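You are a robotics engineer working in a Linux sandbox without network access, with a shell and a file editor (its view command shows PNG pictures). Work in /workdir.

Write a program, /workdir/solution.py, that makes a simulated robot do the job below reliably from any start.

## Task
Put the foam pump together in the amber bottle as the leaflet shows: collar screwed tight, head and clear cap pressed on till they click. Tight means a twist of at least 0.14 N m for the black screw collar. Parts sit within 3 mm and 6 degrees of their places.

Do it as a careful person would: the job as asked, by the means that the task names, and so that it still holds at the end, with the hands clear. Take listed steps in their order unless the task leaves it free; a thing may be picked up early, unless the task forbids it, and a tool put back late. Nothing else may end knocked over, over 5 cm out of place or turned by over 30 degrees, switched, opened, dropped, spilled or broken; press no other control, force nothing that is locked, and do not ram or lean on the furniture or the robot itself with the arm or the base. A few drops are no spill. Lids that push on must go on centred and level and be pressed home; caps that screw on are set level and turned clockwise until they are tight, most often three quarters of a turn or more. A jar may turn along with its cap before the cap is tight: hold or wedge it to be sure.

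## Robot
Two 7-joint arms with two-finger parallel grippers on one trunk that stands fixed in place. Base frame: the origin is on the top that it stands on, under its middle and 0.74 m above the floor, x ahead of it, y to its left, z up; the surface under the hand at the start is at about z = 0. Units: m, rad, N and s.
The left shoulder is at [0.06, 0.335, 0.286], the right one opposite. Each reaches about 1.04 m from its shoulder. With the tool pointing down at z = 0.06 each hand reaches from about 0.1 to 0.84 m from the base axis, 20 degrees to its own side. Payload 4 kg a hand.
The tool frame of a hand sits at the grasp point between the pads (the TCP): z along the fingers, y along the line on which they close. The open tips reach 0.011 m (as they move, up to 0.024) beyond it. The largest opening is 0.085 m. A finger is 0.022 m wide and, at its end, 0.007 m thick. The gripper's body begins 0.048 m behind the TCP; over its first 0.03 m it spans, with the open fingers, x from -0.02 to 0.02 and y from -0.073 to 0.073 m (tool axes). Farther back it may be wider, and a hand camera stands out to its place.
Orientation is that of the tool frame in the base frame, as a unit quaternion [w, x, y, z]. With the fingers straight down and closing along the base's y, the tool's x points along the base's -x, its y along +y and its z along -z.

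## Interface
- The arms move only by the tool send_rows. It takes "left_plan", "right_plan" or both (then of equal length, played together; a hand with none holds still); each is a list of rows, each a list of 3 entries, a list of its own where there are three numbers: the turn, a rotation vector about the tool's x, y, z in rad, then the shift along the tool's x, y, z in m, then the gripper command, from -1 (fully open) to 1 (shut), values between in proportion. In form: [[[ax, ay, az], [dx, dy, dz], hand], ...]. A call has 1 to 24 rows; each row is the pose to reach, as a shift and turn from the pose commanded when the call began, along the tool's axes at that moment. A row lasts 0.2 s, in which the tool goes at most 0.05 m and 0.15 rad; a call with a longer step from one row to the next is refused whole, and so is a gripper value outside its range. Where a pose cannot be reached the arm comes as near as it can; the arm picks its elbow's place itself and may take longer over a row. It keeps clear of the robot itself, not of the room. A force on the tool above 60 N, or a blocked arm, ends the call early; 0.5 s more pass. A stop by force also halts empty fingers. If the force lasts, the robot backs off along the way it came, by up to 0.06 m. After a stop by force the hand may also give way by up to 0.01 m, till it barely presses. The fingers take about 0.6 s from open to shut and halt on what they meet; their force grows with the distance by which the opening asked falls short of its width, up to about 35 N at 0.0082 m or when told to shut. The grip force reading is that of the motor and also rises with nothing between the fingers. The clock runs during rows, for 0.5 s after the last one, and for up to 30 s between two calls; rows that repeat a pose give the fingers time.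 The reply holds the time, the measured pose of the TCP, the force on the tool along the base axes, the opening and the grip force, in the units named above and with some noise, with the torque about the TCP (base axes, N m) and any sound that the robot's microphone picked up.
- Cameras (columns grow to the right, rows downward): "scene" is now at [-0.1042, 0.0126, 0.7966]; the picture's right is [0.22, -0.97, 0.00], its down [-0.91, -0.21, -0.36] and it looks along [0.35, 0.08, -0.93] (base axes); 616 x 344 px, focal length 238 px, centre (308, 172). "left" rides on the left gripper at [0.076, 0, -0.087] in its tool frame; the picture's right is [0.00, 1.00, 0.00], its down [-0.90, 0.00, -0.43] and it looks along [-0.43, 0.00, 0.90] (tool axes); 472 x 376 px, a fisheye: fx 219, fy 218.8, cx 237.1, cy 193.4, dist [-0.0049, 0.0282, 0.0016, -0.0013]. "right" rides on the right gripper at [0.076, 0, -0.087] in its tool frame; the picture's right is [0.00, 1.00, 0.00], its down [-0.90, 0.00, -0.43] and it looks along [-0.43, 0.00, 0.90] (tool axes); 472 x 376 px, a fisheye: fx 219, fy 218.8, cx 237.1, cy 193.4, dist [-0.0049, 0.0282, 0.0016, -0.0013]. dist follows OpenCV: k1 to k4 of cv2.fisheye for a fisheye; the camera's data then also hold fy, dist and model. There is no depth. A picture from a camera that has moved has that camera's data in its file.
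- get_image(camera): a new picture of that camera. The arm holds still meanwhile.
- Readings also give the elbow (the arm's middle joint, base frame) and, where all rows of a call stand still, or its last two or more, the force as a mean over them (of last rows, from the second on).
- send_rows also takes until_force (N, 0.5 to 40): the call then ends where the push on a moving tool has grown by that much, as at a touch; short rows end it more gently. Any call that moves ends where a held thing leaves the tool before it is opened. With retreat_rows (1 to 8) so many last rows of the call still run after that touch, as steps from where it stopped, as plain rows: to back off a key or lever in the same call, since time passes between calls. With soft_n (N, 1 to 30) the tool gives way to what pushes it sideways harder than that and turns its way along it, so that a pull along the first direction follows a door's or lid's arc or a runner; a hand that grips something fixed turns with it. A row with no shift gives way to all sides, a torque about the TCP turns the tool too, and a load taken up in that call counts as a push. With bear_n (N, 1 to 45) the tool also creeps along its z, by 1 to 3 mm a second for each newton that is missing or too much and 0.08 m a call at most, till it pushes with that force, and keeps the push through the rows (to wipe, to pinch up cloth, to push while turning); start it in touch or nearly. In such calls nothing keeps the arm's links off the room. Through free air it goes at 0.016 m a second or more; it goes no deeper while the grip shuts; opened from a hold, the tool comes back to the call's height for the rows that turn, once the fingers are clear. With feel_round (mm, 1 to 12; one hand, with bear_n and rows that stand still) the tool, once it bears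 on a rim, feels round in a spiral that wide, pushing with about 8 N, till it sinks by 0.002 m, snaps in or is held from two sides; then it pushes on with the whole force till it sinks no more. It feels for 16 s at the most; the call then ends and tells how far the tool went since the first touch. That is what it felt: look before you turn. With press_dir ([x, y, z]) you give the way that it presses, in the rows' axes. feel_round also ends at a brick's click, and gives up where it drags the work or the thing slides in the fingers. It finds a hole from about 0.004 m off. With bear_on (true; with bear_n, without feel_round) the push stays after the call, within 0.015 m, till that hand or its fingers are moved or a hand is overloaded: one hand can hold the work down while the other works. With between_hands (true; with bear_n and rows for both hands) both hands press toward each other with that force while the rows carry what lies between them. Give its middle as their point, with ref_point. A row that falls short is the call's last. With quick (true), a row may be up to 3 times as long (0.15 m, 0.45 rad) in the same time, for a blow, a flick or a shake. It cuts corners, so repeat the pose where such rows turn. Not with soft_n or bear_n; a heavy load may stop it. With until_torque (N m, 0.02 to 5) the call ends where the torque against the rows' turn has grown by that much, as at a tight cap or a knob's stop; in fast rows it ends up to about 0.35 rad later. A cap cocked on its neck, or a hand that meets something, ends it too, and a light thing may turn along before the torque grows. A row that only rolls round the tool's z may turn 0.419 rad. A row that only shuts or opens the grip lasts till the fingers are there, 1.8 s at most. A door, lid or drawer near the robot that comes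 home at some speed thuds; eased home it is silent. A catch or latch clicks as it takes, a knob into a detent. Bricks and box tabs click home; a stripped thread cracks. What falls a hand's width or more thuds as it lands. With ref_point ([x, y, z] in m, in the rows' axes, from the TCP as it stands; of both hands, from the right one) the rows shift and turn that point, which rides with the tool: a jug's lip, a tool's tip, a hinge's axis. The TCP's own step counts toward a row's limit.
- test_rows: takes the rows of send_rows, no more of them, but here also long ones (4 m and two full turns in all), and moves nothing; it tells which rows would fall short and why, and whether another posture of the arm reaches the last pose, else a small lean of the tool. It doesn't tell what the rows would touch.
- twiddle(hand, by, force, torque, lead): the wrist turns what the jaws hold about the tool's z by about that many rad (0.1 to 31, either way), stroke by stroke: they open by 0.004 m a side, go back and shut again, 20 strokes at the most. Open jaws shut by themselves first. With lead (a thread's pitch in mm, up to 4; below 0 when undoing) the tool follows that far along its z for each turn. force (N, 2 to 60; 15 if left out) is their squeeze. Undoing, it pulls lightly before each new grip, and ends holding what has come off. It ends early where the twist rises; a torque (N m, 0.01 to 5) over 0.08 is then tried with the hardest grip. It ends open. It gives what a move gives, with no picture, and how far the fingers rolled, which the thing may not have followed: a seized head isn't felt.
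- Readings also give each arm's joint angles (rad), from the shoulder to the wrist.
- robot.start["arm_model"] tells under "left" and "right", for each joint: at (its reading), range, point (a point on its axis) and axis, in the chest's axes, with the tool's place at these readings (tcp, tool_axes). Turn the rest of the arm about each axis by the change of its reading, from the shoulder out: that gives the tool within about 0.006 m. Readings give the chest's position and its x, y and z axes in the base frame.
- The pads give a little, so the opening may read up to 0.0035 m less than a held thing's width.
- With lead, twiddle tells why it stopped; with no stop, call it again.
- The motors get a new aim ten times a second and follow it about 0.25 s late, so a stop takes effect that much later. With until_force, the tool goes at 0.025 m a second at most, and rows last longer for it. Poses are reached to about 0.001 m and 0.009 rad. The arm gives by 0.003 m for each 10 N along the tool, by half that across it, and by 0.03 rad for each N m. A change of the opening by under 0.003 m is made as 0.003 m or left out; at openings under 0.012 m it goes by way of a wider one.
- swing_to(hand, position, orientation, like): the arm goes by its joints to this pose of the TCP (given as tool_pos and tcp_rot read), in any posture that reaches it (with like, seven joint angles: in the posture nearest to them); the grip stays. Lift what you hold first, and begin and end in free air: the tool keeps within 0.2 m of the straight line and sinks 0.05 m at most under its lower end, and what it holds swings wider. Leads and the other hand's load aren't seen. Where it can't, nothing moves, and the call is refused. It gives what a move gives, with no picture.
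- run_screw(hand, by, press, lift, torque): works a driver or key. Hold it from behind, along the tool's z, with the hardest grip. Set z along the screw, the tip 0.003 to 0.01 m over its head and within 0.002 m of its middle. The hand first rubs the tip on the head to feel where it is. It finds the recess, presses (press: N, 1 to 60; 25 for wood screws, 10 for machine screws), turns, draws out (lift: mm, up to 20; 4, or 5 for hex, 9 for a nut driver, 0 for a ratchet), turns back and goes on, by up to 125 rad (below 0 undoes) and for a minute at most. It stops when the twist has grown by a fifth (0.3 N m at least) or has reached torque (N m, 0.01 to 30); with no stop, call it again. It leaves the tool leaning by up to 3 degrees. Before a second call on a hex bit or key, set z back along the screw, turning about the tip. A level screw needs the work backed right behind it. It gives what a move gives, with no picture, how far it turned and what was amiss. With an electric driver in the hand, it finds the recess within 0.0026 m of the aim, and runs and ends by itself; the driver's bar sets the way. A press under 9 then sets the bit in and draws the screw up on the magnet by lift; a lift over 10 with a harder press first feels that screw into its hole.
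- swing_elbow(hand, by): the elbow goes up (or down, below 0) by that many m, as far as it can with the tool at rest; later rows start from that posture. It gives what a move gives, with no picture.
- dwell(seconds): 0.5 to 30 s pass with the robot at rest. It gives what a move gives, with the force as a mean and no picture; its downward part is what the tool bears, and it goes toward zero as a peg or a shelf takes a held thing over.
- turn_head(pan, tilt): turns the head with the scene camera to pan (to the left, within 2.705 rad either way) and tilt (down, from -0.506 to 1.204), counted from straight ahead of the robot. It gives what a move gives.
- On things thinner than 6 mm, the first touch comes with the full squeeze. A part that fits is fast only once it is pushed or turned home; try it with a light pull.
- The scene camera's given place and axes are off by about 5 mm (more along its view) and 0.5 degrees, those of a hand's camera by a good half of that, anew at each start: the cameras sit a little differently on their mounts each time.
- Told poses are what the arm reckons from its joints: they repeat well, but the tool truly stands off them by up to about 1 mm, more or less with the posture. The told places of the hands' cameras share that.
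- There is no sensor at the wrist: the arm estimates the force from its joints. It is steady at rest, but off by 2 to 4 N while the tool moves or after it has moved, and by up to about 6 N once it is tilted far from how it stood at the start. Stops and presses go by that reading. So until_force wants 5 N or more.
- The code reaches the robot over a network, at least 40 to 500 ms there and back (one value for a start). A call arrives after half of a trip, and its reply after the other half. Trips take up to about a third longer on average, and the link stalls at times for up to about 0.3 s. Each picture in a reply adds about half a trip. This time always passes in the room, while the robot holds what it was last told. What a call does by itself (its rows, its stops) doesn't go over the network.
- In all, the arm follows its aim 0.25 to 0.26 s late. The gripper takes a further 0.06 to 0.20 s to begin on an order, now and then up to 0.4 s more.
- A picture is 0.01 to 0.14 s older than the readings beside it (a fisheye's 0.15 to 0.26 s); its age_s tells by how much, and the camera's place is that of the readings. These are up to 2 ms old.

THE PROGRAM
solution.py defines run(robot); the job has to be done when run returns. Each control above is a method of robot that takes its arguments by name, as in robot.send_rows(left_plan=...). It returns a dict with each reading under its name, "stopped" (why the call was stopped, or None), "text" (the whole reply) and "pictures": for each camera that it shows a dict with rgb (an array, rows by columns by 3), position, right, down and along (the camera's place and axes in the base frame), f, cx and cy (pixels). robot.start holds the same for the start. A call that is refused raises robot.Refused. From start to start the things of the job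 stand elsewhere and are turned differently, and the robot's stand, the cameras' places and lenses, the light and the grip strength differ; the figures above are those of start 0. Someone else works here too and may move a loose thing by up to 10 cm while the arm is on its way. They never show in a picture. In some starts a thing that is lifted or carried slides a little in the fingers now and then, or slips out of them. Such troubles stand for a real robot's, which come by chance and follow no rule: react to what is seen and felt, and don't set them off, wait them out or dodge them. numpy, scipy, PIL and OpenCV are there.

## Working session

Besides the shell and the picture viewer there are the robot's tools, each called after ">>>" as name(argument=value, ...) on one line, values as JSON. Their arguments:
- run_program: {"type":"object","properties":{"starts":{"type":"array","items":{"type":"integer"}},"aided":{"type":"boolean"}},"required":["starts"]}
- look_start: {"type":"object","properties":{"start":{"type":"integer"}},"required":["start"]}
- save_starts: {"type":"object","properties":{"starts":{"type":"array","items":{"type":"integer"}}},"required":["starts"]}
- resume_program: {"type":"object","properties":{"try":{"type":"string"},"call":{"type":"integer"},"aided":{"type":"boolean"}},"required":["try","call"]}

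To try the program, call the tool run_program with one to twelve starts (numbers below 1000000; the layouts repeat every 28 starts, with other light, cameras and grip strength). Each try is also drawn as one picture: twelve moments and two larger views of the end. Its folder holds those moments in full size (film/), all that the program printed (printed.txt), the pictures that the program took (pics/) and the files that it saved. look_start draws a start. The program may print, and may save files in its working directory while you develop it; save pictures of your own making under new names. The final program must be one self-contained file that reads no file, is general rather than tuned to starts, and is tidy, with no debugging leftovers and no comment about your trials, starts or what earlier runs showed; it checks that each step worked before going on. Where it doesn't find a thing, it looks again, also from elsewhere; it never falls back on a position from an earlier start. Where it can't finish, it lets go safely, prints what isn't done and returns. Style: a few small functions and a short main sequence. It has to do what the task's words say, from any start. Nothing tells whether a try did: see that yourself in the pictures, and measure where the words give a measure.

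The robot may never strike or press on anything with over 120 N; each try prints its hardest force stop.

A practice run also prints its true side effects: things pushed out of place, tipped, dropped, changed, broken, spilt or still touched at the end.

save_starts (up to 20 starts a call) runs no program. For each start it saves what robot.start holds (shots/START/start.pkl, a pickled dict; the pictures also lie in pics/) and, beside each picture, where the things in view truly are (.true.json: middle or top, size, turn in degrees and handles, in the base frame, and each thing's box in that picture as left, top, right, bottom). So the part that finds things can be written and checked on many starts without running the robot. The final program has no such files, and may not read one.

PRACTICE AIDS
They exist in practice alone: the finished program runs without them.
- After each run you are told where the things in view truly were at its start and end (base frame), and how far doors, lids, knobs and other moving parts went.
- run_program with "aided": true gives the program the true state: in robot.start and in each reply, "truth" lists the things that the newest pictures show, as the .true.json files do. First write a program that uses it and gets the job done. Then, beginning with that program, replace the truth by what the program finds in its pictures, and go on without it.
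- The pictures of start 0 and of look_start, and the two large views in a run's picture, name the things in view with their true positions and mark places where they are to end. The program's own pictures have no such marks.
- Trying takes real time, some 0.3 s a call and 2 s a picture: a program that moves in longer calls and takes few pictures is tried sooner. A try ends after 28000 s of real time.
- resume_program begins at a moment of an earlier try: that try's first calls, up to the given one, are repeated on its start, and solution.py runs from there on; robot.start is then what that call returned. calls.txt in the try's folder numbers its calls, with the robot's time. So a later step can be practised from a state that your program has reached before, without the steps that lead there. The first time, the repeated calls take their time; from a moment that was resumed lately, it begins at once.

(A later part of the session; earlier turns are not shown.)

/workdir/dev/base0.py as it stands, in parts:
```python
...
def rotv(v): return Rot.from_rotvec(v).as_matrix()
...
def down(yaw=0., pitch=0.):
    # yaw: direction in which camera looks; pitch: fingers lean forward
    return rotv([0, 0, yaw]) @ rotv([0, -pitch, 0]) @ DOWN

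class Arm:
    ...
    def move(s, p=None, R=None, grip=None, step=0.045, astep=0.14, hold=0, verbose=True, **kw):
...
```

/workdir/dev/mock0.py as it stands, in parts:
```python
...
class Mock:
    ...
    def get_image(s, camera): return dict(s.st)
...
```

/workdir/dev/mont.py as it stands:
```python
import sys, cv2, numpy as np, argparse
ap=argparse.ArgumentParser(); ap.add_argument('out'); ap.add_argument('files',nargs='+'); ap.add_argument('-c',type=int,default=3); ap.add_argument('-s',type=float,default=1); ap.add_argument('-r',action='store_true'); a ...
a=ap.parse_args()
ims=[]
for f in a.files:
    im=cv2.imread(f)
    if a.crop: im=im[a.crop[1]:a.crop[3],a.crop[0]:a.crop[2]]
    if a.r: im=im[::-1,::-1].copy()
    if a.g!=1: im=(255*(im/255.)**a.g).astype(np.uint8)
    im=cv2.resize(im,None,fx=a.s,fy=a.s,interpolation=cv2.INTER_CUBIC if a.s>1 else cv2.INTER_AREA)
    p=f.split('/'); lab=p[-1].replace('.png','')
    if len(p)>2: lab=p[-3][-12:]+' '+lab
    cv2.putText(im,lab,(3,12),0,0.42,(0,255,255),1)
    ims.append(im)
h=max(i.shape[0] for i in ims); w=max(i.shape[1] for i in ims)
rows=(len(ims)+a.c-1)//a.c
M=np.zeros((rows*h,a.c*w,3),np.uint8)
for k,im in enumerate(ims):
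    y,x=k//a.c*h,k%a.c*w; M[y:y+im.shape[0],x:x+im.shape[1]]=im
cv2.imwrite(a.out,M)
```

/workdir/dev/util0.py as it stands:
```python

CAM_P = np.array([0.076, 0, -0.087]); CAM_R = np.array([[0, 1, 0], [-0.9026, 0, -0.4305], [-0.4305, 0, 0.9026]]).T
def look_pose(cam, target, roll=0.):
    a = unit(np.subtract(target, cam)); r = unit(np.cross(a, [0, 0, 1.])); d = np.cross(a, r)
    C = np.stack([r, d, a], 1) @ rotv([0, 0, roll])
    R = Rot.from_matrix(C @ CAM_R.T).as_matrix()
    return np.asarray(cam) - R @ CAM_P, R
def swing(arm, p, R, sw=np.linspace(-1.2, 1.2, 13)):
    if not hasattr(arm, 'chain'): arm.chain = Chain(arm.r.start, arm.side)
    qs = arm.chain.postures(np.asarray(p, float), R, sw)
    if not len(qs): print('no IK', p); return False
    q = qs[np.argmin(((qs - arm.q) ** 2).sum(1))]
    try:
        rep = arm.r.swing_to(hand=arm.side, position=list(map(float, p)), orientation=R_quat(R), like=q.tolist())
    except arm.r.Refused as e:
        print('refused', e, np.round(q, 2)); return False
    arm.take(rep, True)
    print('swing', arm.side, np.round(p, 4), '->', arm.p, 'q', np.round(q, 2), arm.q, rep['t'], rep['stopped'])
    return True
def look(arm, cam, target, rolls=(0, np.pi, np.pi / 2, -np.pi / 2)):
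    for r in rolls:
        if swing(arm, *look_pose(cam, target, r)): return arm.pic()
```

>>> run_program(starts=[24], aided=true)

```text
start 24: the program ran to its end; ended at 96 s after 95 calls; force stops 0; side effects: none; picture: runs/012_start24/film.png
truly, at the start (base frame, m): amber bottle middle [0.199, 0.166, 0.057], turned -102.0 degrees; neck seal middle [0.112, 0.015, 0.026], turned -90.0 degrees; pump barrel middle [0.192, -0.195, 0.072], turned -90.0 degrees; pump spring middle [0.112, -0.055, 0.035], turned -90.0 degrees; teal piston middle [0.172, 0.005, 0.035], turned -25.0 degrees; yellow gauze insert middle [0.112, -0.125, 0.031], turned -90.0 degrees; black screw collar middle [0.192, -0.055, 0.028], turned -90.0 degrees; white pump head middle [0.032, -0.241, 0.011], turned -141.0 degrees; clear dust cap middle [0.192, -0.125, 0.036], turned -90.0 degrees; leaflet middle [0.414, 0.129, 0.133], turned -81.0 degrees; pump drying board middle [0.152, -0.09, 0.047], turned -90.0 degrees
truly, at the end (base frame, m): amber bottle middle [0.199, 0.166, 0.057], turned -102.0 degrees; neck seal middle [0.112, 0.023, 0.024], turned -91.0 degrees; pump barrel middle [0.193, -0.197, 0.072], turned -90.0 degrees; pump spring middle [0.112, -0.057, 0.035], turned -90.0 degrees; teal piston middle [0.172, 0.003, 0.035], turned -25.0 degrees; yellow gauze insert middle [0.113, -0.127, 0.031], turned -90.0 degrees; black screw collar middle [0.192, -0.057, 0.028], turned -90.0 degrees; white pump head middle [0.032, -0.241, 0.011], turned -141.0 degrees; clear dust cap middle [0.192, -0.127, 0.036], turned -90.0 degrees; pump drying board middle [0.152, -0.092, 0.047], turned -90.0 degrees; leaflet middle [0.414, 0.129, 0.133],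 turned -81.0 degrees
  0.0462]
   seal [0.112, 0.014, 0.026] [0.04, 0.04, 0.009] 0 w 0.0352 gf 0.0 tcp [0.1123 0.0151 0.0613]
   seal [0.112, 0.014, 0.026] [0.04, 0.04, 0.009] 0 w 0.05 gf 0.1 tcp [0.1122 0.0152 0.0612]
TEST 0.021 0.038
   seal [0.112, 0.015, 0.026] [0.04, 0.04, 0.009] 0 w 0.0384 gf 0.1 tcp [0.1114 0.0157 0.0435]
   seal [0.112, 0.015, 0.026] [0.04, 0.04, 0.009] 0 w 0.038 gf 0.1 tcp [0.1122 0.0151 0.059 ]
   seal [0.112, 0.015, 0.026] [0.04, 0.04, 0.009] 0 w 0.05 gf 0.1 tcp [0.1122 0.0152 0.0589]
TEST 0.021 0.037
   seal [0.112, 0.014, 0.026] [0.04, 0.04, 0.009] 0 w 0.0376 gf 0.8 tcp [0.1125 0.0148 0.0434]
   seal [0.112, 0.015, 0.037] [0.04, 0.04, 0.009] 0 w 0.0376 gf 1.0 tcp [0.1119 0.0151 0.0584]
   seal [0.112, 0.015, 0.026] [0.04, 0.04, 0.009] 0 w 0.0372 gf 0.1 tcp [0.1122 0.015  0.0579]
   seal [0.112, 0.015, 0.026] [0.04, 0.04, 0.009] 0 w 0.0504 gf 0.1 tcp [0.1125 0.0159 0.0531]
TEST 0.021 0.036
   seal [0.112, 0.015, 0.026] [0.04, 0.04, 0.009] 0 w 0.0364 gf 0.3 tcp [0.1122 0.0155 0.0434]
   seal [0.112, 0.014, 0.026] [0.04, 0.04, 0.009] 0 w 0.0364 gf 0.6 tcp [0.1119 0.0153 0.0587]
   seal [0.112, 0.014, 0.026] [0.04, 0.04, 0.009] 0 w 0.0504 gf 0.1 tcp [0.112  0.0154 0.0586]
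TEST 0.021 0.035
   seal [0.112, 0.015, 0.026] [0.04, 0.04, 0.009] 0 w 0.0356 gf 0.8 tcp [0.1122 0.0156 0.0433]
   seal [0.112, 0.015, 0.026] [0.04, 0.04, 0.009] 0 w 0.0352 gf 0.0 tcp [0.1121 0.0159 0.0588]
   seal [0.112, 0.015, 0.026] [0.04, 0.04, 0.009] 0 w 0.0504 gf 0.1 tcp [0.1119 0.015  0.0587]
TEST 0.018 0.038
   seal [0.112, 0.015, 0.026] [0.04, 0.04, 0.009] 0 w 0.0384 gf 0.4 tcp [0.1123 0.0156 0.0405]
   seal [0.111, 0.015, 0.026] [0.04, 0.04, 0.009] 0 w 0.0384 gf 0.5 tcp [0.1118 0.0155 0.0555]
   seal [0.111, 0.015, 0.026] [0.04, 0.04, 0.009] 0 w 0.0504 gf 0.0 tcp [0.1119 0.0155 0.0556]
TEST 0.018 0.037
   seal [0.111, 0.016, 0.026] [0.04, 0.04, 0.009] 0 w 0.0376 gf 0.8 tcp [0.1123 0.0161 0.04  ]
   seal [0.112, 0.016, 0.034] [0.04, 0.04, 0.009] 0 w 0.0376 gf 1.0 tcp [0.1123 0.0159 0.0554]
   seal [0.111, 0.016, 0.026] [0.04, 0.04, 0.009] 0 w 0.0504 gf 0.0 tcp [0.1122 0.0159 0.0553]
TEST 0.018 0.036
   seal [0.111, 0.015, 0.026] [0.04, 0.04, 0.009] 0 w 0.0364 gf 0.1 tcp [0.112  0.0156 0.0406]
   seal [0.112, 0.015, 0.037] [0.04, 0.04, 0.009] 2 w 0.0364 gf 0.8 tcp [0.1123 0.0153 0.0557]
   seal [0.112, 0.018, 0.028] [0.04, 0.04, 0.009] 9 w 0.0364 gf 0.0 tcp [0.1119 0.0148 0.0548]
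   seal [0.112, 0.023, 0.024] [0.04, 0.04, 0.009] 48 w 0.0504 gf 0.1 tcp [0.112  0.0148 0.0415]
```

```bash
cd /workdir; head -22 runs/012_start24/printed.txt | cut -c1-160; ls runs/012_start24/pics/*.png | wc -l; f=$(ls runs/012_start24/pics/*right.png | sed -n '2,4p;8,10p;14,16p;29,31p'); python3 dev/mont.py /tmp/m.png $f -c 4 -s 2.5 --crop 160 200 320 340
```

```text
right move [ 0.4199 -0.1882  0.3376] -> [ 0.4199 -0.1882  0.3376] F [0.  0.1 0. ] T [-0.01  0.01  0.  ] w 0.0504 q [-0.374  0.323 -1.018  1.534  0.276  1.436  2
swing right [0.112 0.015 0.12 ] -> [0.1123 0.0153 0.1196] dq 0.04 [ 0.658  0.672 -1.117  2.072  0.785  0.911 -2.22 ] 15.7 None
TEST 0.0235 0.037
   seal [0.112, 0.015, 0.026] [0.04, 0.04, 0.009] 0 w 0.0364 gf 0.7 tcp [0.1121 0.0154 0.0461]
   seal [0.112, 0.015, 0.026] [0.04, 0.04, 0.009] 0 w 0.036 gf 0.1 tcp [0.112  0.0157 0.061 ]
   seal [0.112, 0.015, 0.026] [0.04, 0.04, 0.009] 0 w 0.05 gf 0.1 tcp [0.1121 0.0159 0.0612]
TEST 0.0235 0.036
   seal [0.112, 0.015, 0.026] [0.04, 0.04, 0.009] 0 w 0.036 gf 0.3 tcp [0.1115 0.0156 0.046 ]
   seal [0.112, 0.015, 0.04] [0.04, 0.04, 0.009] 1 w 0.0364 gf 0.5 tcp [0.112  0.0154 0.0611]
   seal [0.111, 0.015, 0.026] [0.04, 0.04, 0.009] 0 w 0.036 gf 0.0 tcp [0.1114 0.015  0.0606]
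   seal [0.111, 0.015, 0.026] [0.04, 0.04, 0.009] 0 w 0.05 gf 0.1 tcp [0.1113 0.0157 0.0529]
TEST 0.0235 0.035
   seal [0.112, 0.015, 0.026] [0.04, 0.04, 0.009] 0 w 0.0352 gf 0.4 tcp [0.1124 0.015  0.0462]
   seal [0.112, 0.014, 0.026] [0.04, 0.04, 0.009] 0 w 0.0352 gf 0.0 tcp [0.1123 0.0151 0.0613]
   seal [0.112, 0.014, 0.026] [0.04, 0.04, 0.009] 0 w 0.05 gf 0.1 tcp [0.1122 0.0152 0.0612]
TEST 0.021 0.038
   seal [0.112, 0.015, 0.026] [0.04, 0.04, 0.009] 0 w 0.0384 gf 0.1 tcp [0.1114 0.0157 0.0435]
   seal [0.112, 0.015, 0.026] [0.04, 0.04, 0.009] 0 w 0.038 gf 0.1 tcp [0.1122 0.0151 0.059 ]
   seal [0.112, 0.015, 0.026] [0.04, 0.04, 0.009] 0 w 0.05 gf 0.1 tcp [0.1122 0.0152 0.0589]
TEST 0.021 0.037
   seal [0.112, 0.014, 0.026] [0.04, 0.04, 0.009] 0 w 0.0376 gf 0.8 tcp [0.1125 0.0148 0.0434]
   seal [0.112, 0.015, 0.037] [0.04, 0.04, 0.009] 0 w 0.0376 gf 1.0 tcp [0.1119 0.0151 0.0584]
36
```

View /tmp/m.png

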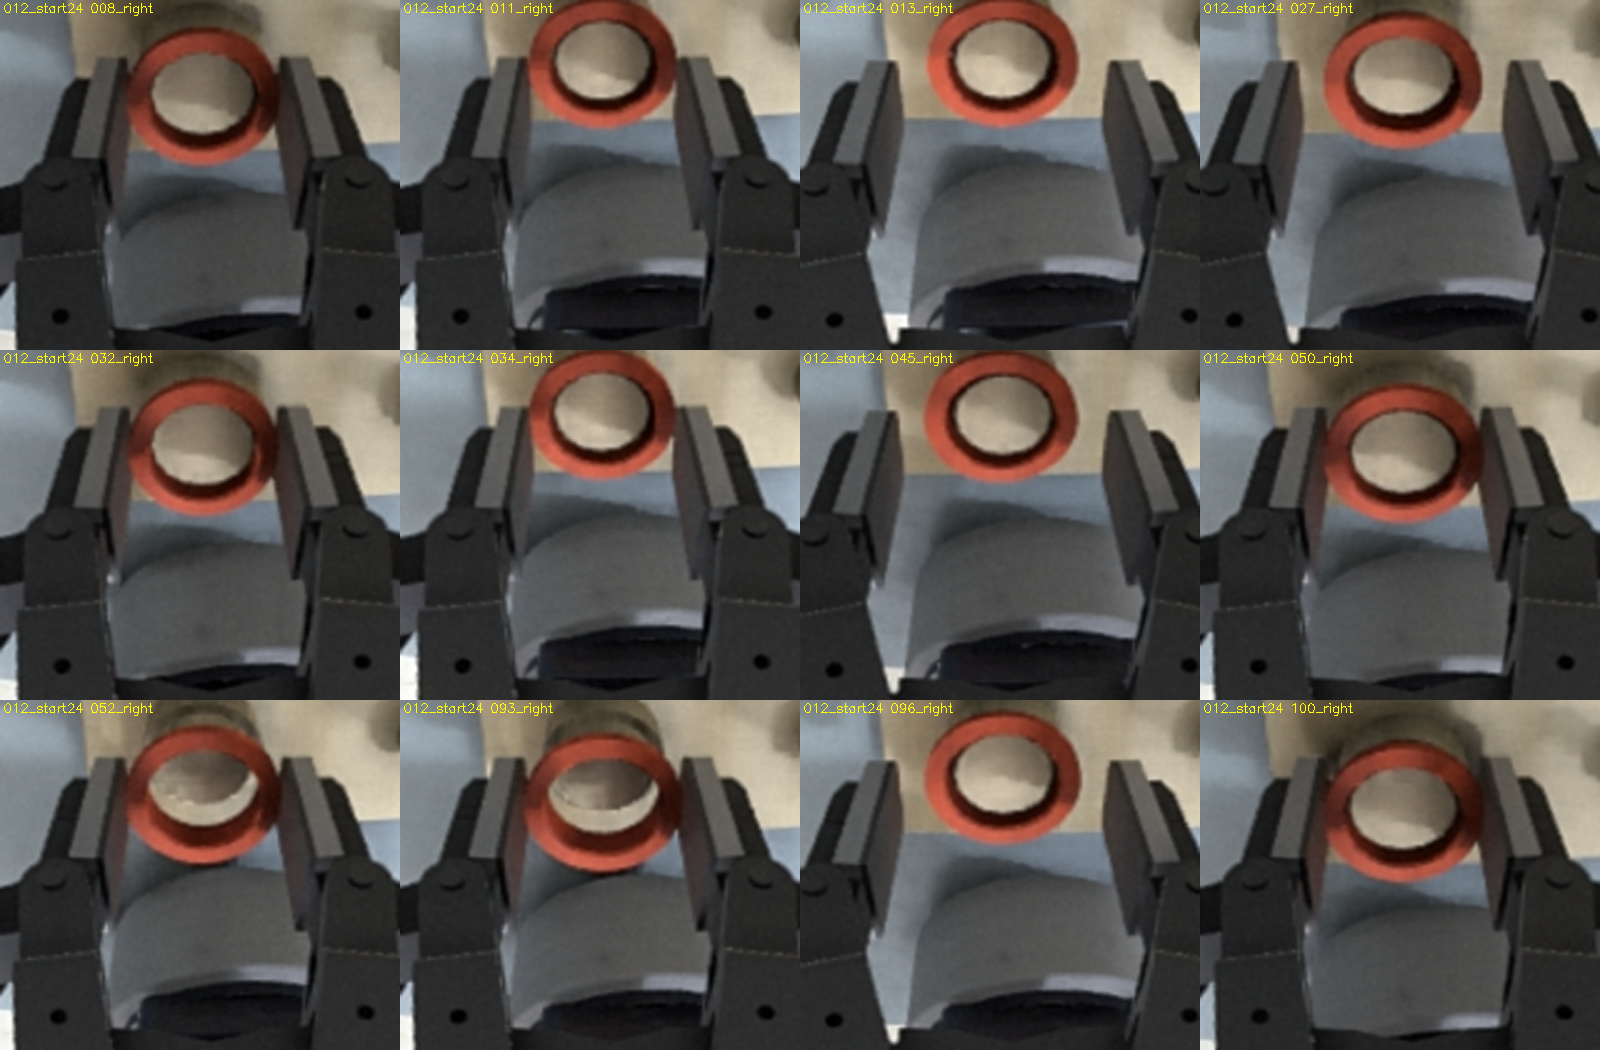

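```bash
cd /workdir; sed -n 40,56p runs/012_start24/calls.txt | cut -c1-150; cat > dev/exp3.py <<'EOF'

def G(w): return 1 - 2 * w / 0.085
def run(robot):
    L = Arm(robot, 'left'); A = Arm(robot, 'right')
    def seal():
        rep = robot.get_image(camera='right')
        t = [t for t in rep['truth'] if t['name'] == 'neck seal'][0]
        print('   seal', t['centre'], t['size'], t['tilt'], 'w', A.w, 'gf', A.rep['right_grasp_force'], 'tcp', A.p)
        return np.array(t['centre'])
    seal()
    p = A.cp.copy()
    for w in (0.033, 0.029, 0.025, 0.021, 0.029, 0.033, 0.037):
        print('W', w)
        A.move(grip=G(w), hold=3, verbose=False); seal()
        A.move(p + [0, 0, 0.1], verbose=False); seal()
        A.move(p + [0, 0, 0.01], verbose=False); s = seal()
        if s[2] < 0.03: return
EOF
cat dev/base0.py dev/kin0.py dev/util0.py dev/plan0.py dev/exp3.py > solution.py
```

```text
40 48.7 s send_rows
41 49.7 s send_rows
42 51.4 s send_rows
43 51.5 s get_image
44 52.7 s send_rows
45 52.7 s get_image
46 54.1 s send_rows
47 55.5 s send_rows
48 55.5 s get_image
49 57.3 s send_rows
50 59.4 s send_rows
51 59.4 s get_image
52 60.4 s send_rows
53 61.3 s send_rows
54 62.9 s send_rows
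55 63.0 s get_image
56 64.2 s send_rows
```

>>> resume_program(try="012_start24", call=44, aided=true)

```text
start 24: the program ran to its end; ended at 57 s after 7 calls; force stops 0; side effects: none; picture: runs/013_start24/film.png
truly, at the start (base frame, m): amber bottle middle [0.199, 0.166, 0.057], turned -102.0 degrees; neck seal middle [0.112, 0.015, 0.026], turned -90.0 degrees; pump barrel middle [0.192, -0.195, 0.072], turned -90.0 degrees; pump spring middle [0.112, -0.055, 0.035], turned -90.0 degrees; teal piston middle [0.172, 0.005, 0.035], turned -25.0 degrees; yellow gauze insert middle [0.112, -0.125, 0.031], turned -90.0 degrees; black screw collar middle [0.192, -0.055, 0.028], turned -90.0 degrees; white pump head middle [0.032, -0.241, 0.011], turned -141.0 degrees; clear dust cap middle [0.192, -0.125, 0.036], turned -90.0 degrees; leaflet middle [0.414, 0.129, 0.133], turned -81.0 degrees; pump drying board middle [0.152, -0.09, 0.047], turned -90.0 degrees
truly, at the end (base frame, m): amber bottle middle [0.199, 0.166, 0.057], turned -102.0 degrees; neck seal middle [0.112, 0.014, 0.026], turned -90.0 degrees; pump barrel middle [0.192, -0.196, 0.072], turned -90.0 degrees; pump spring middle [0.112, -0.056, 0.035], turned -90.0 degrees; teal piston middle [0.172, 0.005, 0.035], turned -25.0 degrees; yellow gauze insert middle [0.112, -0.126, 0.031], turned -90.0 degrees; black screw collar middle [0.192, -0.056, 0.028], turned -90.0 degrees; white pump head middle [0.032, -0.241, 0.011], turned -141.0 degrees; clear dust cap middle [0.192, -0.125, 0.036], turned -90.0 degrees; pump drying board middle [0.152, -0.091, 0.047], turned -90.0 degrees; leaflet middle [0.414, 0.129, 0.133], turned -81.0 degrees
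   seal [0.112, 0.015, 0.037] [0.04, 0.04, 0.009] 0 w 0.0376 gf 0.6 tcp [0.112  0.0151 0.0586]
W 0.033
   seal [0.112, 0.014, 0.026] [0.04, 0.04, 0.009] 0 w 0.0332 gf 0.1 tcp [0.1119 0.015  0.0585]
   seal [0.112, 0.014, 0.026] [0.04, 0.04, 0.009] 0 w 0.0332 gf 0.1 tcp [0.1128 0.0145 0.1591]
   seal [0.112, 0.014, 0.026] [0.04, 0.04, 0.009] 0 w 0.0332 gf 0.0 tcp [0.1118 0.0152 0.0684]
```

```bash
cd /workdir; cat > dev/exp3.py <<'EOF'

def G(w): return 1 - 2 * w / 0.085
def run(robot):
    L = Arm(robot, 'left'); A = Arm(robot, 'right')
    def seal(tag=''):
        rep = robot.get_image(camera='right')
        t = [t for t in rep['truth'] if t['name'] == 'neck seal'][0]
        print('  ', tag, 'seal', t['centre'], t['tilt'], 'rel %.1f' % (1000 * (t['centre'][2] - A.p[2] + 0.0225)), 'w', A.w, 'gf', A.rep['right_grasp_force'], 'tcp', A.p, 'Fz', A.F[2])
        return np.array(t['centre'])
    def fine(p, R=None):
        A.move(p, R, hold=1, verbose=False, step=0.02)
        e = np.array(p) - A.p; e[2] = 0
        A.move(A.cp + e, hold=1, verbose=False); A.cp = A.cp - e
    A.move(grip=G(0.05), hold=2, verbose=False)
    for tip, w in [(0.016, 0.0375), (0.016, 0.036), (0.016, 0.034), (0.016, 0.031)]:
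        print('TEST', tip, w)
        c = seal()
        p = np.array([c[0], c[1], tip + 0.0225])
        fine(p)
        A.move(grip=G(w), hold=3, verbose=False); seal('closed')
        for k in (3, 6, 9, 12):
            A.move(p + [0, 0, k / 1000], step=0.001, verbose=False); s = seal('up %d' % k)
        if s[2] > 0.03:
            robot.dwell(seconds=5); seal('dwell')
            A.move(p + [0, 0, 0.05], step=0.01, verbose=False); seal('slow')
            A.move(p + [0, 0, 0.15], verbose=False); seal('fast up')
            A.move(p + [0, 0, 0.03], verbose=False); s = seal('fast down')
            if s[2] > 0.04: A.move(A.cp + [0, 0, 0.027 - s[2]], step=0.004, verbose=False)
        A.move(grip=G(0.05), hold=3, verbose=False); s = seal('open')
        if abs(s[2] - 0.026) > 0.001: return
EOF
cat dev/base0.py dev/kin0.py dev/util0.py dev/plan0.py dev/exp3.py > solution.py
```

```text
(no output)
```

>>> resume_program(try="012_start24", call=39, aided=true)

```text
start 24: the program ran to its end; ended at 104 s after 69 calls; force stops 0; side effects: none; picture: runs/014_start24/film.png
truly, at the start (base frame, m): amber bottle middle [0.199, 0.166, 0.057], turned -102.0 degrees; neck seal middle [0.112, 0.015, 0.026], turned -90.0 degrees; pump barrel middle [0.192, -0.195, 0.072], turned -90.0 degrees; pump spring middle [0.112, -0.055, 0.035], turned -90.0 degrees; teal piston middle [0.172, 0.005, 0.035], turned -25.0 degrees; yellow gauze insert middle [0.112, -0.125, 0.031], turned -90.0 degrees; black screw collar middle [0.192, -0.055, 0.028], turned -90.0 degrees; white pump head middle [0.032, -0.241, 0.011], turned -141.0 degrees; clear dust cap middle [0.192, -0.125, 0.036], turned -90.0 degrees; leaflet middle [0.414, 0.129, 0.133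], turned -81.0 degrees; pump drying board middle [0.152, -0.09, 0.047], turned -90.0 degrees
truly, at the end (base frame, m): amber bottle middle [0.199, 0.166, 0.057], turned -102.0 degrees; neck seal middle [0.111, 0.013, 0.026], turned -91.0 degrees; pump barrel middle [0.193, -0.197, 0.072], turned -90.0 degrees; pump spring middle [0.112, -0.057, 0.035], turned -90.0 degrees; teal piston middle [0.172, 0.003, 0.035], turned -25.0 degrees; yellow gauze insert middle [0.112, -0.127, 0.031], turned -90.0 degrees; black screw collar middle [0.192, -0.058, 0.028], turned -90.0 degrees; white pump head middle [0.032, -0.241, 0.011], turned -141.0 degrees; clear dust cap middle [0.192, -0.127, 0.036], turned -90.0 degrees; pump drying board middle [0.152, -0.092, 0.047], turned -90.0 degrees; leaflet middle [0.414, 0.129, 0.133], turned -81.0 degrees
0504 gf 0.1 tcp [0.1122 0.0155 0.0504] Fz 2.9
TEST 0.016 0.036
    seal [0.112, 0.015, 0.026] 0 rel -1.9 w 0.0504 gf 0.1 tcp [0.1122 0.0155 0.0504] Fz 2.9
   closed seal [0.112, 0.015, 0.026] 0 rel 10.6 w 0.0364 gf 1.0 tcp [0.1123 0.0156 0.0379] Fz 2.2
   up 3 seal [0.112, 0.015, 0.026] 0 rel 7.2 w 0.0368 gf 0.7 tcp [0.1125 0.0159 0.0413] Fz 1.8
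   up 6 seal [0.112, 0.015, 0.026] 0 rel 4.2 w 0.0364 gf 0.5 tcp [0.1123 0.0158 0.0443] Fz 0.4
   up 9 seal [0.112, 0.015, 0.026] 0 rel 1.0 w 0.0364 gf 0.5 tcp [0.1122 0.0157 0.0475] Fz 1.5
   up 12 seal [0.112, 0.015, 0.026] 0 rel -1.0 w 0.0368 gf 1.0 tcp [0.1123 0.0155 0.0495] Fz 2.9
   open seal [0.112, 0.015, 0.026] 0 rel -2.3 w 0.0504 gf 0.0 tcp [0.1123 0.0157 0.0508] Fz 1.9
TEST 0.016 0.034
    seal [0.112, 0.015, 0.026] 0 rel -2.3 w 0.0504 gf 0.0 tcp [0.1123 0.0157 0.0508] Fz 1.9
   closed seal [0.112, 0.015, 0.026] 0 rel 10.1 w 0.0352 gf 2.0 tcp [0.1117 0.0157 0.0384] Fz 3.3
   up 3 seal [0.112, 0.015, 0.028] 0 rel 9.6 w 0.0352 gf 2.2 tcp [0.1114 0.0154 0.0409] Fz 0.6
   up 6 seal [0.112, 0.015, 0.028] 10 rel 6.0 w 0.0352 gf 0.0 tcp [0.1117 0.0162 0.0445] Fz 1.6
   up 9 seal [0.112, 0.015, 0.028] 10 rel 3.0 w 0.0332 gf 0.7 tcp [0.1119 0.0158 0.0475] Fz 2.6
   up 12 seal [0.112, 0.015, 0.029] 12 rel 0.8 w 0.0336 gf 1.5 tcp [0.112  0.0159 0.0507] Fz 2.8
   open seal [0.112, 0.013, 0.026] 0 rel -1.7 w 0.0504 gf 0.2 tcp [0.1121 0.016  0.0502] Fz 1.6
TEST 0.016 0.031
    seal [0.112, 0.013, 0.026] 0 rel -1.7 w 0.0504 gf 0.2 tcp [0.1121 0.016  0.0502] Fz 1.6
   closed seal [0.112, 0.013, 0.026] 0 rel 10.7 w 0.0348 gf 16.1 tcp [0.1124 0.0136 0.0378] Fz 0.8
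   up 3 seal [0.112, 0.013, 0.028] 0 rel 10.0 w 0.034 gf 15.3 tcp [0.1124 0.0133 0.0405] Fz -0.3
   up 6 seal [0.111, 0.012, 0.031] 0 rel 9.1 w 0.03 gf 1.0 tcp [0.1123 0.0129 0.0444] Fz 2.3
   up 9 seal [0.111, 0.013, 0.031] 0 rel 6.8 w 0.0304 gf 0.9 tcp [0.1125 0.0129 0.0467] Fz 1.3
   up 12 seal [0.111, 0.013, 0.031] 0 rel 3.1 w 0.0296 gf 0.6 tcp [0.1118 0.013  0.0504] Fz 4.7
   dwell seal [0.111, 0.012, 0.031] 0 rel 3.1 w 0.0296 gf 0.6 tcp [0.1118 0.013  0.0504] Fz 4.7
   slow seal [0.111, 0.013, 0.026] 0 rel -39.9 w 0.0296 gf 0.1 tcp [0.1118 0.0128 0.0884] Fz 3.4
   fast up seal [0.111, 0.013, 0.026] 0 rel -140.6 w 0.0296 gf 0.0 tcp [0.1121 0.0131 0.1891] Fz 1.8
   fast down seal [0.111, 0.013, 0.026] 0 rel -19.9 w 0.0296 gf 0.1 tcp [0.1117 0.0127 0.0684] Fz 3.1
   open seal [0.111, 0.013, 0.026] 0 rel -20.0 w 0.0504 gf 0.1 tcp [0.1114 0.0127 0.0685] Fz 2.7
```

```bash
cd /workdir; cat runs/014*/printed.txt | cut -c1-160
```

```text
TEST 0.016 0.0375
    seal [0.112, 0.015, 0.026] 0 rel -10.3 w 0.05 gf 0.1 tcp [0.1122 0.0153 0.0588] Fz 2.1
   closed seal [0.112, 0.015, 0.026] 0 rel 10.6 w 0.0372 gf 0.7 tcp [0.1125 0.0152 0.0379] Fz 3.6
   up 3 seal [0.112, 0.015, 0.026] 0 rel 7.4 w 0.0376 gf 0.6 tcp [0.1127 0.0152 0.0411] Fz 2.2
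   up 6 seal [0.112, 0.015, 0.026] 0 rel 4.6 w 0.0376 gf 0.7 tcp [0.1121 0.0153 0.0439] Fz 2.5
   up 9 seal [0.112, 0.015, 0.026] 0 rel 1.5 w 0.0372 gf 0.4 tcp [0.1122 0.0155 0.047 ] Fz 3.1
   up 12 seal [0.112, 0.015, 0.026] 0 rel -2.0 w 0.0372 gf 0.3 tcp [0.1122 0.0154 0.0505] Fz 2.8
   open seal [0.112, 0.015, 0.026] 0 rel -1.9 w 0.0504 gf 0.1 tcp [0.1122 0.0155 0.0504] Fz 2.9
TEST 0.016 0.036
    seal [0.112, 0.015, 0.026] 0 rel -1.9 w 0.0504 gf 0.1 tcp [0.1122 0.0155 0.0504] Fz 2.9
   closed seal [0.112, 0.015, 0.026] 0 rel 10.6 w 0.0364 gf 1.0 tcp [0.1123 0.0156 0.0379] Fz 2.2
   up 3 seal [0.112, 0.015, 0.026] 0 rel 7.2 w 0.0368 gf 0.7 tcp [0.1125 0.0159 0.0413] Fz 1.8
   up 6 seal [0.112, 0.015, 0.026] 0 rel 4.2 w 0.0364 gf 0.5 tcp [0.1123 0.0158 0.0443] Fz 0.4
   up 9 seal [0.112, 0.015, 0.026] 0 rel 1.0 w 0.0364 gf 0.5 tcp [0.1122 0.0157 0.0475] Fz 1.5
   up 12 seal [0.112, 0.015, 0.026] 0 rel -1.0 w 0.0368 gf 1.0 tcp [0.1123 0.0155 0.0495] Fz 2.9
   open seal [0.112, 0.015, 0.026] 0 rel -2.3 w 0.0504 gf 0.0 tcp [0.1123 0.0157 0.0508] Fz 1.9
TEST 0.016 0.034
    seal [0.112, 0.015, 0.026] 0 rel -2.3 w 0.0504 gf 0.0 tcp [0.1123 0.0157 0.0508] Fz 1.9
   closed seal [0.112, 0.015, 0.026] 0 rel 10.1 w 0.0352 gf 2.0 tcp [0.1117 0.0157 0.0384] Fz 3.3
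   up 3 seal [0.112, 0.015, 0.028] 0 rel 9.6 w 0.0352 gf 2.2 tcp [0.1114 0.0154 0.0409] Fz 0.6
   up 6 seal [0.112, 0.015, 0.028] 10 rel 6.0 w 0.0352 gf 0.0 tcp [0.1117 0.0162 0.0445] Fz 1.6
   up 9 seal [0.112, 0.015, 0.028] 10 rel 3.0 w 0.0332 gf 0.7 tcp [0.1119 0.0158 0.0475] Fz 2.6
   up 12 seal [0.112, 0.015, 0.029] 12 rel 0.8 w 0.0336 gf 1.5 tcp [0.112  0.0159 0.0507] Fz 2.8
   open seal [0.112, 0.013, 0.026] 0 rel -1.7 w 0.0504 gf 0.2 tcp [0.1121 0.016  0.0502] Fz 1.6
TEST 0.016 0.031
    seal [0.112, 0.013, 0.026] 0 rel -1.7 w 0.0504 gf 0.2 tcp [0.1121 0.016  0.0502] Fz 1.6
   closed seal [0.112, 0.013, 0.026] 0 rel 10.7 w 0.0348 gf 16.1 tcp [0.1124 0.0136 0.0378] Fz 0.8
   up 3 seal [0.112, 0.013, 0.028] 0 rel 10.0 w 0.034 gf 15.3 tcp [0.1124 0.0133 0.0405] Fz -0.3
   up 6 seal [0.111, 0.012, 0.031] 0 rel 9.1 w 0.03 gf 1.0 tcp [0.1123 0.0129 0.0444] Fz 2.3
   up 9 seal [0.111, 0.013, 0.031] 0 rel 6.8 w 0.0304 gf 0.9 tcp [0.1125 0.0129 0.0467] Fz 1.3
   up 12 seal [0.111, 0.013, 0.031] 0 rel 3.1 w 0.0296 gf 0.6 tcp [0.1118 0.013  0.0504] Fz 4.7
   dwell seal [0.111, 0.012, 0.031] 0 rel 3.1 w 0.0296 gf 0.6 tcp [0.1118 0.013  0.0504] Fz 4.7
   slow seal [0.111, 0.013, 0.026] 0 rel -39.9 w 0.0296 gf 0.1 tcp [0.1118 0.0128 0.0884] Fz 3.4
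   fast up seal [0.111, 0.013, 0.026] 0 rel -140.6 w 0.0296 gf 0.0 tcp [0.1121 0.0131 0.1891] Fz 1.8
   fast down seal [0.111, 0.013, 0.026] 0 rel -19.9 w 0.0296 gf 0.1 tcp [0.1117 0.0127 0.0684] Fz 3.1
   open seal [0.111, 0.013, 0.026] 0 rel -20.0 w 0.0504 gf 0.1 tcp [0.1114 0.0127 0.0685] Fz 2.7
```

```bash
cd /workdir; cat > dev/exp3.py <<'EOF'

def G(w): return 1 - 2 * w / 0.085
def run(robot):
    L = Arm(robot, 'left'); A = Arm(robot, 'right')
    def seal(tag=''):
        rep = robot.get_image(camera='right')
        t = [t for t in rep['truth'] if t['name'] == 'neck seal'][0]
        print('  ', tag, 'seal', t['centre'], t['tilt'], t['yaw'], 'rel %.1f' % (1000 * (t['centre'][2] - A.p[2] + 0.0225)), 'w', A.w, 'gf', A.rep['right_grasp_force'], 'tcp', A.p, 'Fz', A.F[2])
        return np.array(t['centre'])
    def fine(p, R=None):
        A.move(p, R, hold=1, verbose=False, step=0.02)
        e = np.array(p) - A.p; e[2] = 0
        A.move(A.cp + e, hold=1, verbose=False); A.cp = A.cp - e
    A.move(grip=G(0.05), hold=2, verbose=False)
    R0 = down(np.pi)
    for tip, w in [(0.019, 0.037), (0.019, 0.036), (0.023, 0.037), (0.023, 0.035)]:
        print('TEST', tip, w)
        c = seal()
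        p = np.array([c[0], c[1], tip + 0.0225])
        A.move(p + [0, 0, 0.02], R0, verbose=False)
        fine(p)
        A.move(grip=G(w), hold=3, verbose=False); seal('closed')
        for k, a in ((2, 0.3), (5, -0.3), (8, 0.3), (10, 0)):
            A.move(p + [0, 0, k / 1000], R0 @ rotv([0, 0, a]), step=0.001, verbose=False); s = seal('up %d' % k)
        if s[2] > 0.03:
            robot.dwell(seconds=5); seal('dwell')
            A.move(p + [0, 0, 0.03], step=0.005, verbose=False); seal('slow')
            A.move(p + [0, 0, 0.06], step=0.015, verbose=False); seal('med')
            A.move(p + [0, 0, 0.15], verbose=False); seal('fast up')
            A.move(p + [0, 0, 0.03], verbose=False); s = seal('fast down')
            if s[2] > 0.04: A.move(A.cp + [0, 0, 0.029 - s[2]], step=0.004, verbose=False)
        A.move(grip=G(0.05), hold=3, verbose=False); s = seal('open')
        if abs(s[2] - 0.026) > 0.001: return
EOF
cat dev/base0.py dev/kin0.py dev/util0.py dev/plan0.py dev/exp3.py > solution.py
```

```text
(no output)
```

>>> resume_program(try="012_start24", call=39, aided=true)

```text
start 24: the program ran to its end; ended at 99 s after 65 calls; force stops 0; side effects: none; picture: runs/015_start24/film.png
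truly, at the start (base frame, m): amber bottle middle [0.199, 0.166, 0.057], turned -102.0 degrees; neck seal middle [0.112, 0.015, 0.026], turned -90.0 degrees; pump barrel middle [0.192, -0.195, 0.072], turned -90.0 degrees; pump spring middle [0.112, -0.055, 0.035], turned -90.0 degrees; teal piston middle [0.172, 0.005, 0.035], turned -25.0 degrees; yellow gauze insert middle [0.112, -0.125, 0.031], turned -90.0 degrees; black screw collar middle [0.192, -0.055, 0.028], turned -90.0 degrees; white pump head middle [0.032, -0.241, 0.011], turned -141.0 degrees; clear dust cap middle [0.192, -0.125, 0.036], turned -90.0 degrees; leaflet middle [0.414, 0.129, 0.133], turned -81.0 degrees; pump drying board middle [0.152, -0.09, 0.047], turned -90.0 degrees
truly, at the end (base frame, m): amber bottle middle [0.199, 0.166, 0.057], turned -102.0 degrees; neck seal middle [0.112, 0.014, 0.027], turned -69.0 degrees; pump barrel middle [0.191, -0.191, 0.072], turned -90.0 degrees; pump spring middle [0.111, -0.049, 0.035], turned -90.0 degrees; teal piston middle [0.171, 0.008, 0.035], turned -25.0 degrees; yellow gauze insert middle [0.111, -0.12, 0.031], turned -90.0 degrees; black screw collar middle [0.191, -0.052, 0.028], turned -90.0 degrees; white pump head middle [0.032, -0.241, 0.011], turned -141.0 degrees; clear dust cap middle [0.191, -0.121, 0.036], turned -90.0 degrees; pump drying board middle [0.151, -0.085, 0.047], turned -90.0 degrees; leaflet middle [0.414, 0.129, 0.133], turned -81.0 degrees
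153 0.0464] Fz 2.0
   up 8 seal [0.112, 0.015, 0.026] 0 -106.0 rel -0.4 w 0.0372 gf 0.1 tcp [0.1121 0.0151 0.0489] Fz 1.8
   up 10 seal [0.112, 0.015, 0.026] 0 -92.0 rel -3.4 w 0.0372 gf 0.1 tcp [0.1127 0.0152 0.0519] Fz 3.7
   open seal [0.112, 0.015, 0.026] 0 -92.0 rel -2.5 w 0.05 gf 0.0 tcp [0.1128 0.0154 0.051 ] Fz 2.1
TEST 0.019 0.036
    seal [0.112, 0.015, 0.026] 0 -92.0 rel -2.5 w 0.05 gf 0.0 tcp [0.1128 0.0154 0.051 ] Fz 2.1
   closed seal [0.112, 0.015, 0.026] 0 -91.0 rel 7.1 w 0.0364 gf 0.5 tcp [0.1125 0.0152 0.0414] Fz 3.1
   up 2 seal [0.112, 0.015, 0.026] 0 -100.0 rel 5.8 w 0.036 gf 0.4 tcp [0.1116 0.0153 0.0427] Fz 2.4
   up 5 seal [0.112, 0.015, 0.026] 1 -71.0 rel 2.3 w 0.0364 gf 1.1 tcp [0.112  0.0154 0.0462] Fz 1.1
   up 8 seal [0.112, 0.015, 0.026] 1 -97.0 rel -0.3 w 0.0364 gf 1.1 tcp [0.1122 0.0152 0.0488] Fz 2.2
   up 10 seal [0.112, 0.015, 0.026] 0 -80.0 rel -3.6 w 0.0364 gf 0.1 tcp [0.1122 0.0155 0.0521] Fz 5.1
   open seal [0.112, 0.015, 0.026] 0 -80.0 rel -4.0 w 0.05 gf 0.1 tcp [0.1123 0.0155 0.0525] Fz 2.6
TEST 0.023 0.037
    seal [0.112, 0.015, 0.026] 0 -80.0 rel -4.0 w 0.05 gf 0.1 tcp [0.1123 0.0155 0.0525] Fz 2.6
   closed seal [0.112, 0.015, 0.026] 0 -79.0 rel 3.4 w 0.0372 gf 0.6 tcp [0.1124 0.0156 0.0451] Fz 2.0
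   up 2 seal [0.111, 0.015, 0.026] 0 -95.0 rel 1.9 w 0.0376 gf 0.2 tcp [0.1119 0.0158 0.0466] Fz 2.5
   up 5 seal [0.111, 0.016, 0.026] 0 -58.0 rel -2.1 w 0.0376 gf 0.3 tcp [0.112  0.0162 0.0506] Fz 1.8
   up 8 seal [0.112, 0.016, 0.026] 0 -76.0 rel -4.8 w 0.0372 gf 0.1 tcp [0.1122 0.0155 0.0533] Fz 3.2
   up 10 seal [0.112, 0.016, 0.026] 0 -76.0 rel -5.9 w 0.0372 gf 0.0 tcp [0.1123 0.0157 0.0544] Fz 1.9
   open seal [0.112, 0.016, 0.026] 0 -76.0 rel -7.0 w 0.05 gf 0.1 tcp [0.1121 0.0158 0.0555] Fz 1.8
TEST 0.023 0.035
    seal [0.112, 0.016, 0.026] 0 -76.0 rel -7.0 w 0.05 gf 0.1 tcp [0.1121 0.0158 0.0555] Fz 1.8
   closed seal [0.112, 0.016, 0.026] 0 -76.0 rel 3.1 w 0.0356 gf 0.5 tcp [0.1126 0.0163 0.0454] Fz 3.9
   up 2 seal [0.113, 0.016, 0.027] 0 -84.0 rel 2.3 w 0.036 gf 2.9 tcp [0.1125 0.0163 0.0472] Fz 2.4
   up 5 seal [0.112, 0.016, 0.028] 14 -61.0 rel 0.5 w 0.0356 gf 0.3 tcp [0.1128 0.0165 0.05  ] Fz 3.7
   up 8 seal [0.112, 0.015, 0.027] 20 -69.0 rel -3.7 w 0.0356 gf 0.1 tcp [0.1126 0.0167 0.0532] Fz 1.7
   up 10 seal [0.112, 0.014, 0.027] 20 -69.0 rel -5.9 w 0.0356 gf 0.0 tcp [0.1126 0.0166 0.0554] Fz 3.1
   open seal [0.112, 0.014, 0.027] 20 -69.0 rel -5.8 w 0.0504 gf 0.1 tcp [0.1126 0.0166 0.0553] Fz 3.2
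```

```bash
cd /workdir; cat runs/015*/printed.txt | cut -c1-160 | head -40
```

```text
TEST 0.019 0.037
    seal [0.112, 0.015, 0.026] 0 -90.0 rel -10.4 w 0.05 gf 0.0 tcp [0.1123 0.0152 0.0589] Fz 2.1
   closed seal [0.112, 0.015, 0.026] 0 -90.0 rel 7.7 w 0.0376 gf 0.9 tcp [0.1122 0.0151 0.0408] Fz 4.3
   up 2 seal [0.112, 0.015, 0.026] 0 -106.0 rel 5.9 w 0.0372 gf 0.6 tcp [0.1118 0.0153 0.0426] Fz 1.5
   up 5 seal [0.112, 0.014, 0.026] 0 -75.0 rel 2.1 w 0.0376 gf 0.8 tcp [0.1125 0.0153 0.0464] Fz 2.0
   up 8 seal [0.112, 0.015, 0.026] 0 -106.0 rel -0.4 w 0.0372 gf 0.1 tcp [0.1121 0.0151 0.0489] Fz 1.8
   up 10 seal [0.112, 0.015, 0.026] 0 -92.0 rel -3.4 w 0.0372 gf 0.1 tcp [0.1127 0.0152 0.0519] Fz 3.7
   open seal [0.112, 0.015, 0.026] 0 -92.0 rel -2.5 w 0.05 gf 0.0 tcp [0.1128 0.0154 0.051 ] Fz 2.1
TEST 0.019 0.036
    seal [0.112, 0.015, 0.026] 0 -92.0 rel -2.5 w 0.05 gf 0.0 tcp [0.1128 0.0154 0.051 ] Fz 2.1
   closed seal [0.112, 0.015, 0.026] 0 -91.0 rel 7.1 w 0.0364 gf 0.5 tcp [0.1125 0.0152 0.0414] Fz 3.1
   up 2 seal [0.112, 0.015, 0.026] 0 -100.0 rel 5.8 w 0.036 gf 0.4 tcp [0.1116 0.0153 0.0427] Fz 2.4
   up 5 seal [0.112, 0.015, 0.026] 1 -71.0 rel 2.3 w 0.0364 gf 1.1 tcp [0.112  0.0154 0.0462] Fz 1.1
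   up 8 seal [0.112, 0.015, 0.026] 1 -97.0 rel -0.3 w 0.0364 gf 1.1 tcp [0.1122 0.0152 0.0488] Fz 2.2
   up 10 seal [0.112, 0.015, 0.026] 0 -80.0 rel -3.6 w 0.0364 gf 0.1 tcp [0.1122 0.0155 0.0521] Fz 5.1
   open seal [0.112, 0.015, 0.026] 0 -80.0 rel -4.0 w 0.05 gf 0.1 tcp [0.1123 0.0155 0.0525] Fz 2.6
TEST 0.023 0.037
    seal [0.112, 0.015, 0.026] 0 -80.0 rel -4.0 w 0.05 gf 0.1 tcp [0.1123 0.0155 0.0525] Fz 2.6
   closed seal [0.112, 0.015, 0.026] 0 -79.0 rel 3.4 w 0.0372 gf 0.6 tcp [0.1124 0.0156 0.0451] Fz 2.0
   up 2 seal [0.111, 0.015, 0.026] 0 -95.0 rel 1.9 w 0.0376 gf 0.2 tcp [0.1119 0.0158 0.0466] Fz 2.5
   up 5 seal [0.111, 0.016, 0.026] 0 -58.0 rel -2.1 w 0.0376 gf 0.3 tcp [0.112  0.0162 0.0506] Fz 1.8
   up 8 seal [0.112, 0.016, 0.026] 0 -76.0 rel -4.8 w 0.0372 gf 0.1 tcp [0.1122 0.0155 0.0533] Fz 3.2
   up 10 seal [0.112, 0.016, 0.026] 0 -76.0 rel -5.9 w 0.0372 gf 0.0 tcp [0.1123 0.0157 0.0544] Fz 1.9
   open seal [0.112, 0.016, 0.026] 0 -76.0 rel -7.0 w 0.05 gf 0.1 tcp [0.1121 0.0158 0.0555] Fz 1.8
TEST 0.023 0.035
    seal [0.112, 0.016, 0.026] 0 -76.0 rel -7.0 w 0.05 gf 0.1 tcp [0.1121 0.0158 0.0555] Fz 1.8
   closed seal [0.112, 0.016, 0.026] 0 -76.0 rel 3.1 w 0.0356 gf 0.5 tcp [0.1126 0.0163 0.0454] Fz 3.9
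   up 2 seal [0.113, 0.016, 0.027] 0 -84.0 rel 2.3 w 0.036 gf 2.9 tcp [0.1125 0.0163 0.0472] Fz 2.4
   up 5 seal [0.112, 0.016, 0.028] 14 -61.0 rel 0.5 w 0.0356 gf 0.3 tcp [0.1128 0.0165 0.05  ] Fz 3.7
   up 8 seal [0.112, 0.015, 0.027] 20 -69.0 rel -3.7 w 0.0356 gf 0.1 tcp [0.1126 0.0167 0.0532] Fz 1.7
   up 10 seal [0.112, 0.014, 0.027] 20 -69.0 rel -5.9 w 0.0356 gf 0.0 tcp [0.1126 0.0166 0.0554] Fz 3.1
   open seal [0.112, 0.014, 0.027] 20 -69.0 rel -5.8 w 0.0504 gf 0.1 tcp [0.1126 0.0166 0.0553] Fz 3.2
```

```bash
cd /workdir; cat runs/007_start24/printed.txt | cut -c1-200 | sed -n 13,30p; cat runs/007_start24/solution.py | tail -22; python3 dev/mont.py /tmp/m.png runs/007_start24/pics/0{28,30,32,35}_right.png runs/012_start24/pics/0{19,21,52,93}_right.png -c 4 -s 2.5 --crop 160 200 320 340; ls runs/012_start24/pics/*.png | tr '\n' ' ' | sed 's/runs.012_start24.pics.//g'
```

```text
right move [0.199 0.166 0.25 ] -> [0.1988 0.1658 0.2504] F [-1.   0.3  2.4] T [-0.03 -0.1  -0.07] w 0.0552 q [ 0.714  0.871 -1.302  1.297  0.826  1.55   2.81 ] t 22.6 None []
swing right [0.112 0.015 0.12 ] -> [0.1118 0.0157 0.1202] dq 0.07 [ 0.581  0.857 -1.365  2.068  0.976  1.108 -2.424] 38.5 None
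right move [0.112  0.015  0.0455] -> [0.1115 0.0144 0.0455] F [-1.  -1.9  2.4] T [ 0.4  -0.1   0.03] w 0.0552 q [ 0.672  0.977 -1.19   2.143  1.192  0.977 -2.576] t 40.5 None []
right move [0.112  0.015  0.0455] -> [0.1114 0.0144 0.0455] F [-1.  -1.8  2.4] T [ 0.4  -0.12  0.04] w 0.0388 q [ 0.672  0.976 -1.192  2.143  1.192  0.977 -2.576] t 42.3 None []
right move [0.112 0.015 0.25 ] -> [0.1119 0.0145 0.25  ] F [0.1 1.1 1.6] T [-0.1   0.21 -0.08] w 0.0384 q [ 0.44   0.703 -1.625  1.85   0.717  1.393 -2.231] t 43.9 None []
swing right [0.199 0.166 0.25 ] -> [0.1984 0.1658 0.2501] dq 0.03 [ 0.695  0.972 -1.487  1.3    0.97   1.651  2.717] 59.0 None
right move [0.199 0.166 0.19 ] -> [0.1997 0.1658 0.1894] F [ 0.3 -1.2  3.4] T [ 0.2  -0.01  0.12] w 0.0384 q [ 0.677  1.038 -1.433  1.412  1.021  1.531  2.67 ] t 60.9 None []
right move [0.199 0.166 0.17 ] -> [0.1988 0.1661 0.1702] F [ 1.  -0.1  4. ] T [0.08 0.05 0.03] w 0.0384 q [ 0.679  1.059 -1.412  1.442  1.04   1.494  2.655] t 62.0 None []
right move [0.199 0.166 0.15 ] -> [0.199  0.1657 0.15  ] F [ 0.  -0.1  1.8] T [-0.03  0.11  0.  ] w 0.0384 q [ 0.677  1.082 -1.391  1.471  1.063  1.457  2.639] t 63.0 None []
    b = np.array(T['amber bottle']['centre']); b[2] = 0
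    Rl = down(np.radians(-100), np.pi / 2) @ rotv([0, 0, np.pi])
    goto(L, A, b + [0, 0, 0.075] - 0.05 * Rl[:, 2] + [0, 0, 0.1], Rl, sol)
    L.move(b + [0, 0, 0.075] - 0.05 * Rl[:, 2], Rl)
    L.move(b + [0, 0, 0.06], Rl, hold=1); L.pic()
    L.move(b + [0, 0, 0.04], Rl, hold=1); L.pic()
    L.move(b + [0, 0, 0.075], Rl, hold=1); L.pic()
    R = down(np.radians(90))
    goto(A, L, b + [0, 0, 0.2], R, sol); A.pic()
    A.move(b + [0, 0, 0.16], hold=1); A.pic()
    A.move(b + [0, -0.05, 0.16], hold=1); A.pic()
    A.move(b + [0, 0, 0.25])
    s = np.array(T['neck seal']['centre'])
    A.move(grip=-0.3, hold=2)
    goto(A, L, [s[0], s[1], 0.12], down(np.radians(180)), sol); A.pic()
    A.move([s[0], s[1], 0.0455], hold=1); A.pic()
    A.move(grip=0.1, hold=3); A.pic()
    A.move([s[0], s[1], 0.25]); A.pic()
    goto(A, L, b + [0, 0, 0.25], R, sol)
    for z in (0.19, 0.17, 0.15):
        A.move(b + [0, 0, z], hold=1); L.pic()
    A.pic()
000_left.png 000_right.png 000_scene.png 008_right.png 011_right.png 013_right.png 018_right.png 020_right.png 023_right.png 027_right.png 032_right.png 034_right.png 036_right.png 041_right.png 043_right.png 045_right.png 050_right.png 052_right.png 055_right.png 059_right.png 064_right.png 066_right.png 068_right.png 073_right.png 075_right.png 077_right.png 082_right.png 084_right.png 086_right.png 091_right.png 093_right.png 096_right.png 100_right.png 102_right.png 106_right.png 109_right.png [ WARN:0@0.066] global loadsave.cpp:275 findDecoder imread_('runs/012_start24/pics/019_right.png'): can't open/read file: check file path/integrity
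Traceback (most recent call last):
  File "/workdir/dev/mont.py", line 7, in <module>
    if a.crop: im=im[a.crop[1]:a.crop[3],a.crop[0]:a.crop[2]]
                  ~~^^^^^^^^^^^^^^^^^^^^^^^^^^^^^^^^^^^^^^^^^
TypeError: 'NoneType' object is not subscriptable
```

```bash
cd /workdir; python3 dev/mont.py /tmp/m.png runs/007_start24/pics/0{30,32,35,45}_right.png runs/012_start24/pics/0{18,20,52,93}_right.png -c 4 -s 3 --crop 170 200 310 320
```

```text
(no output)
```

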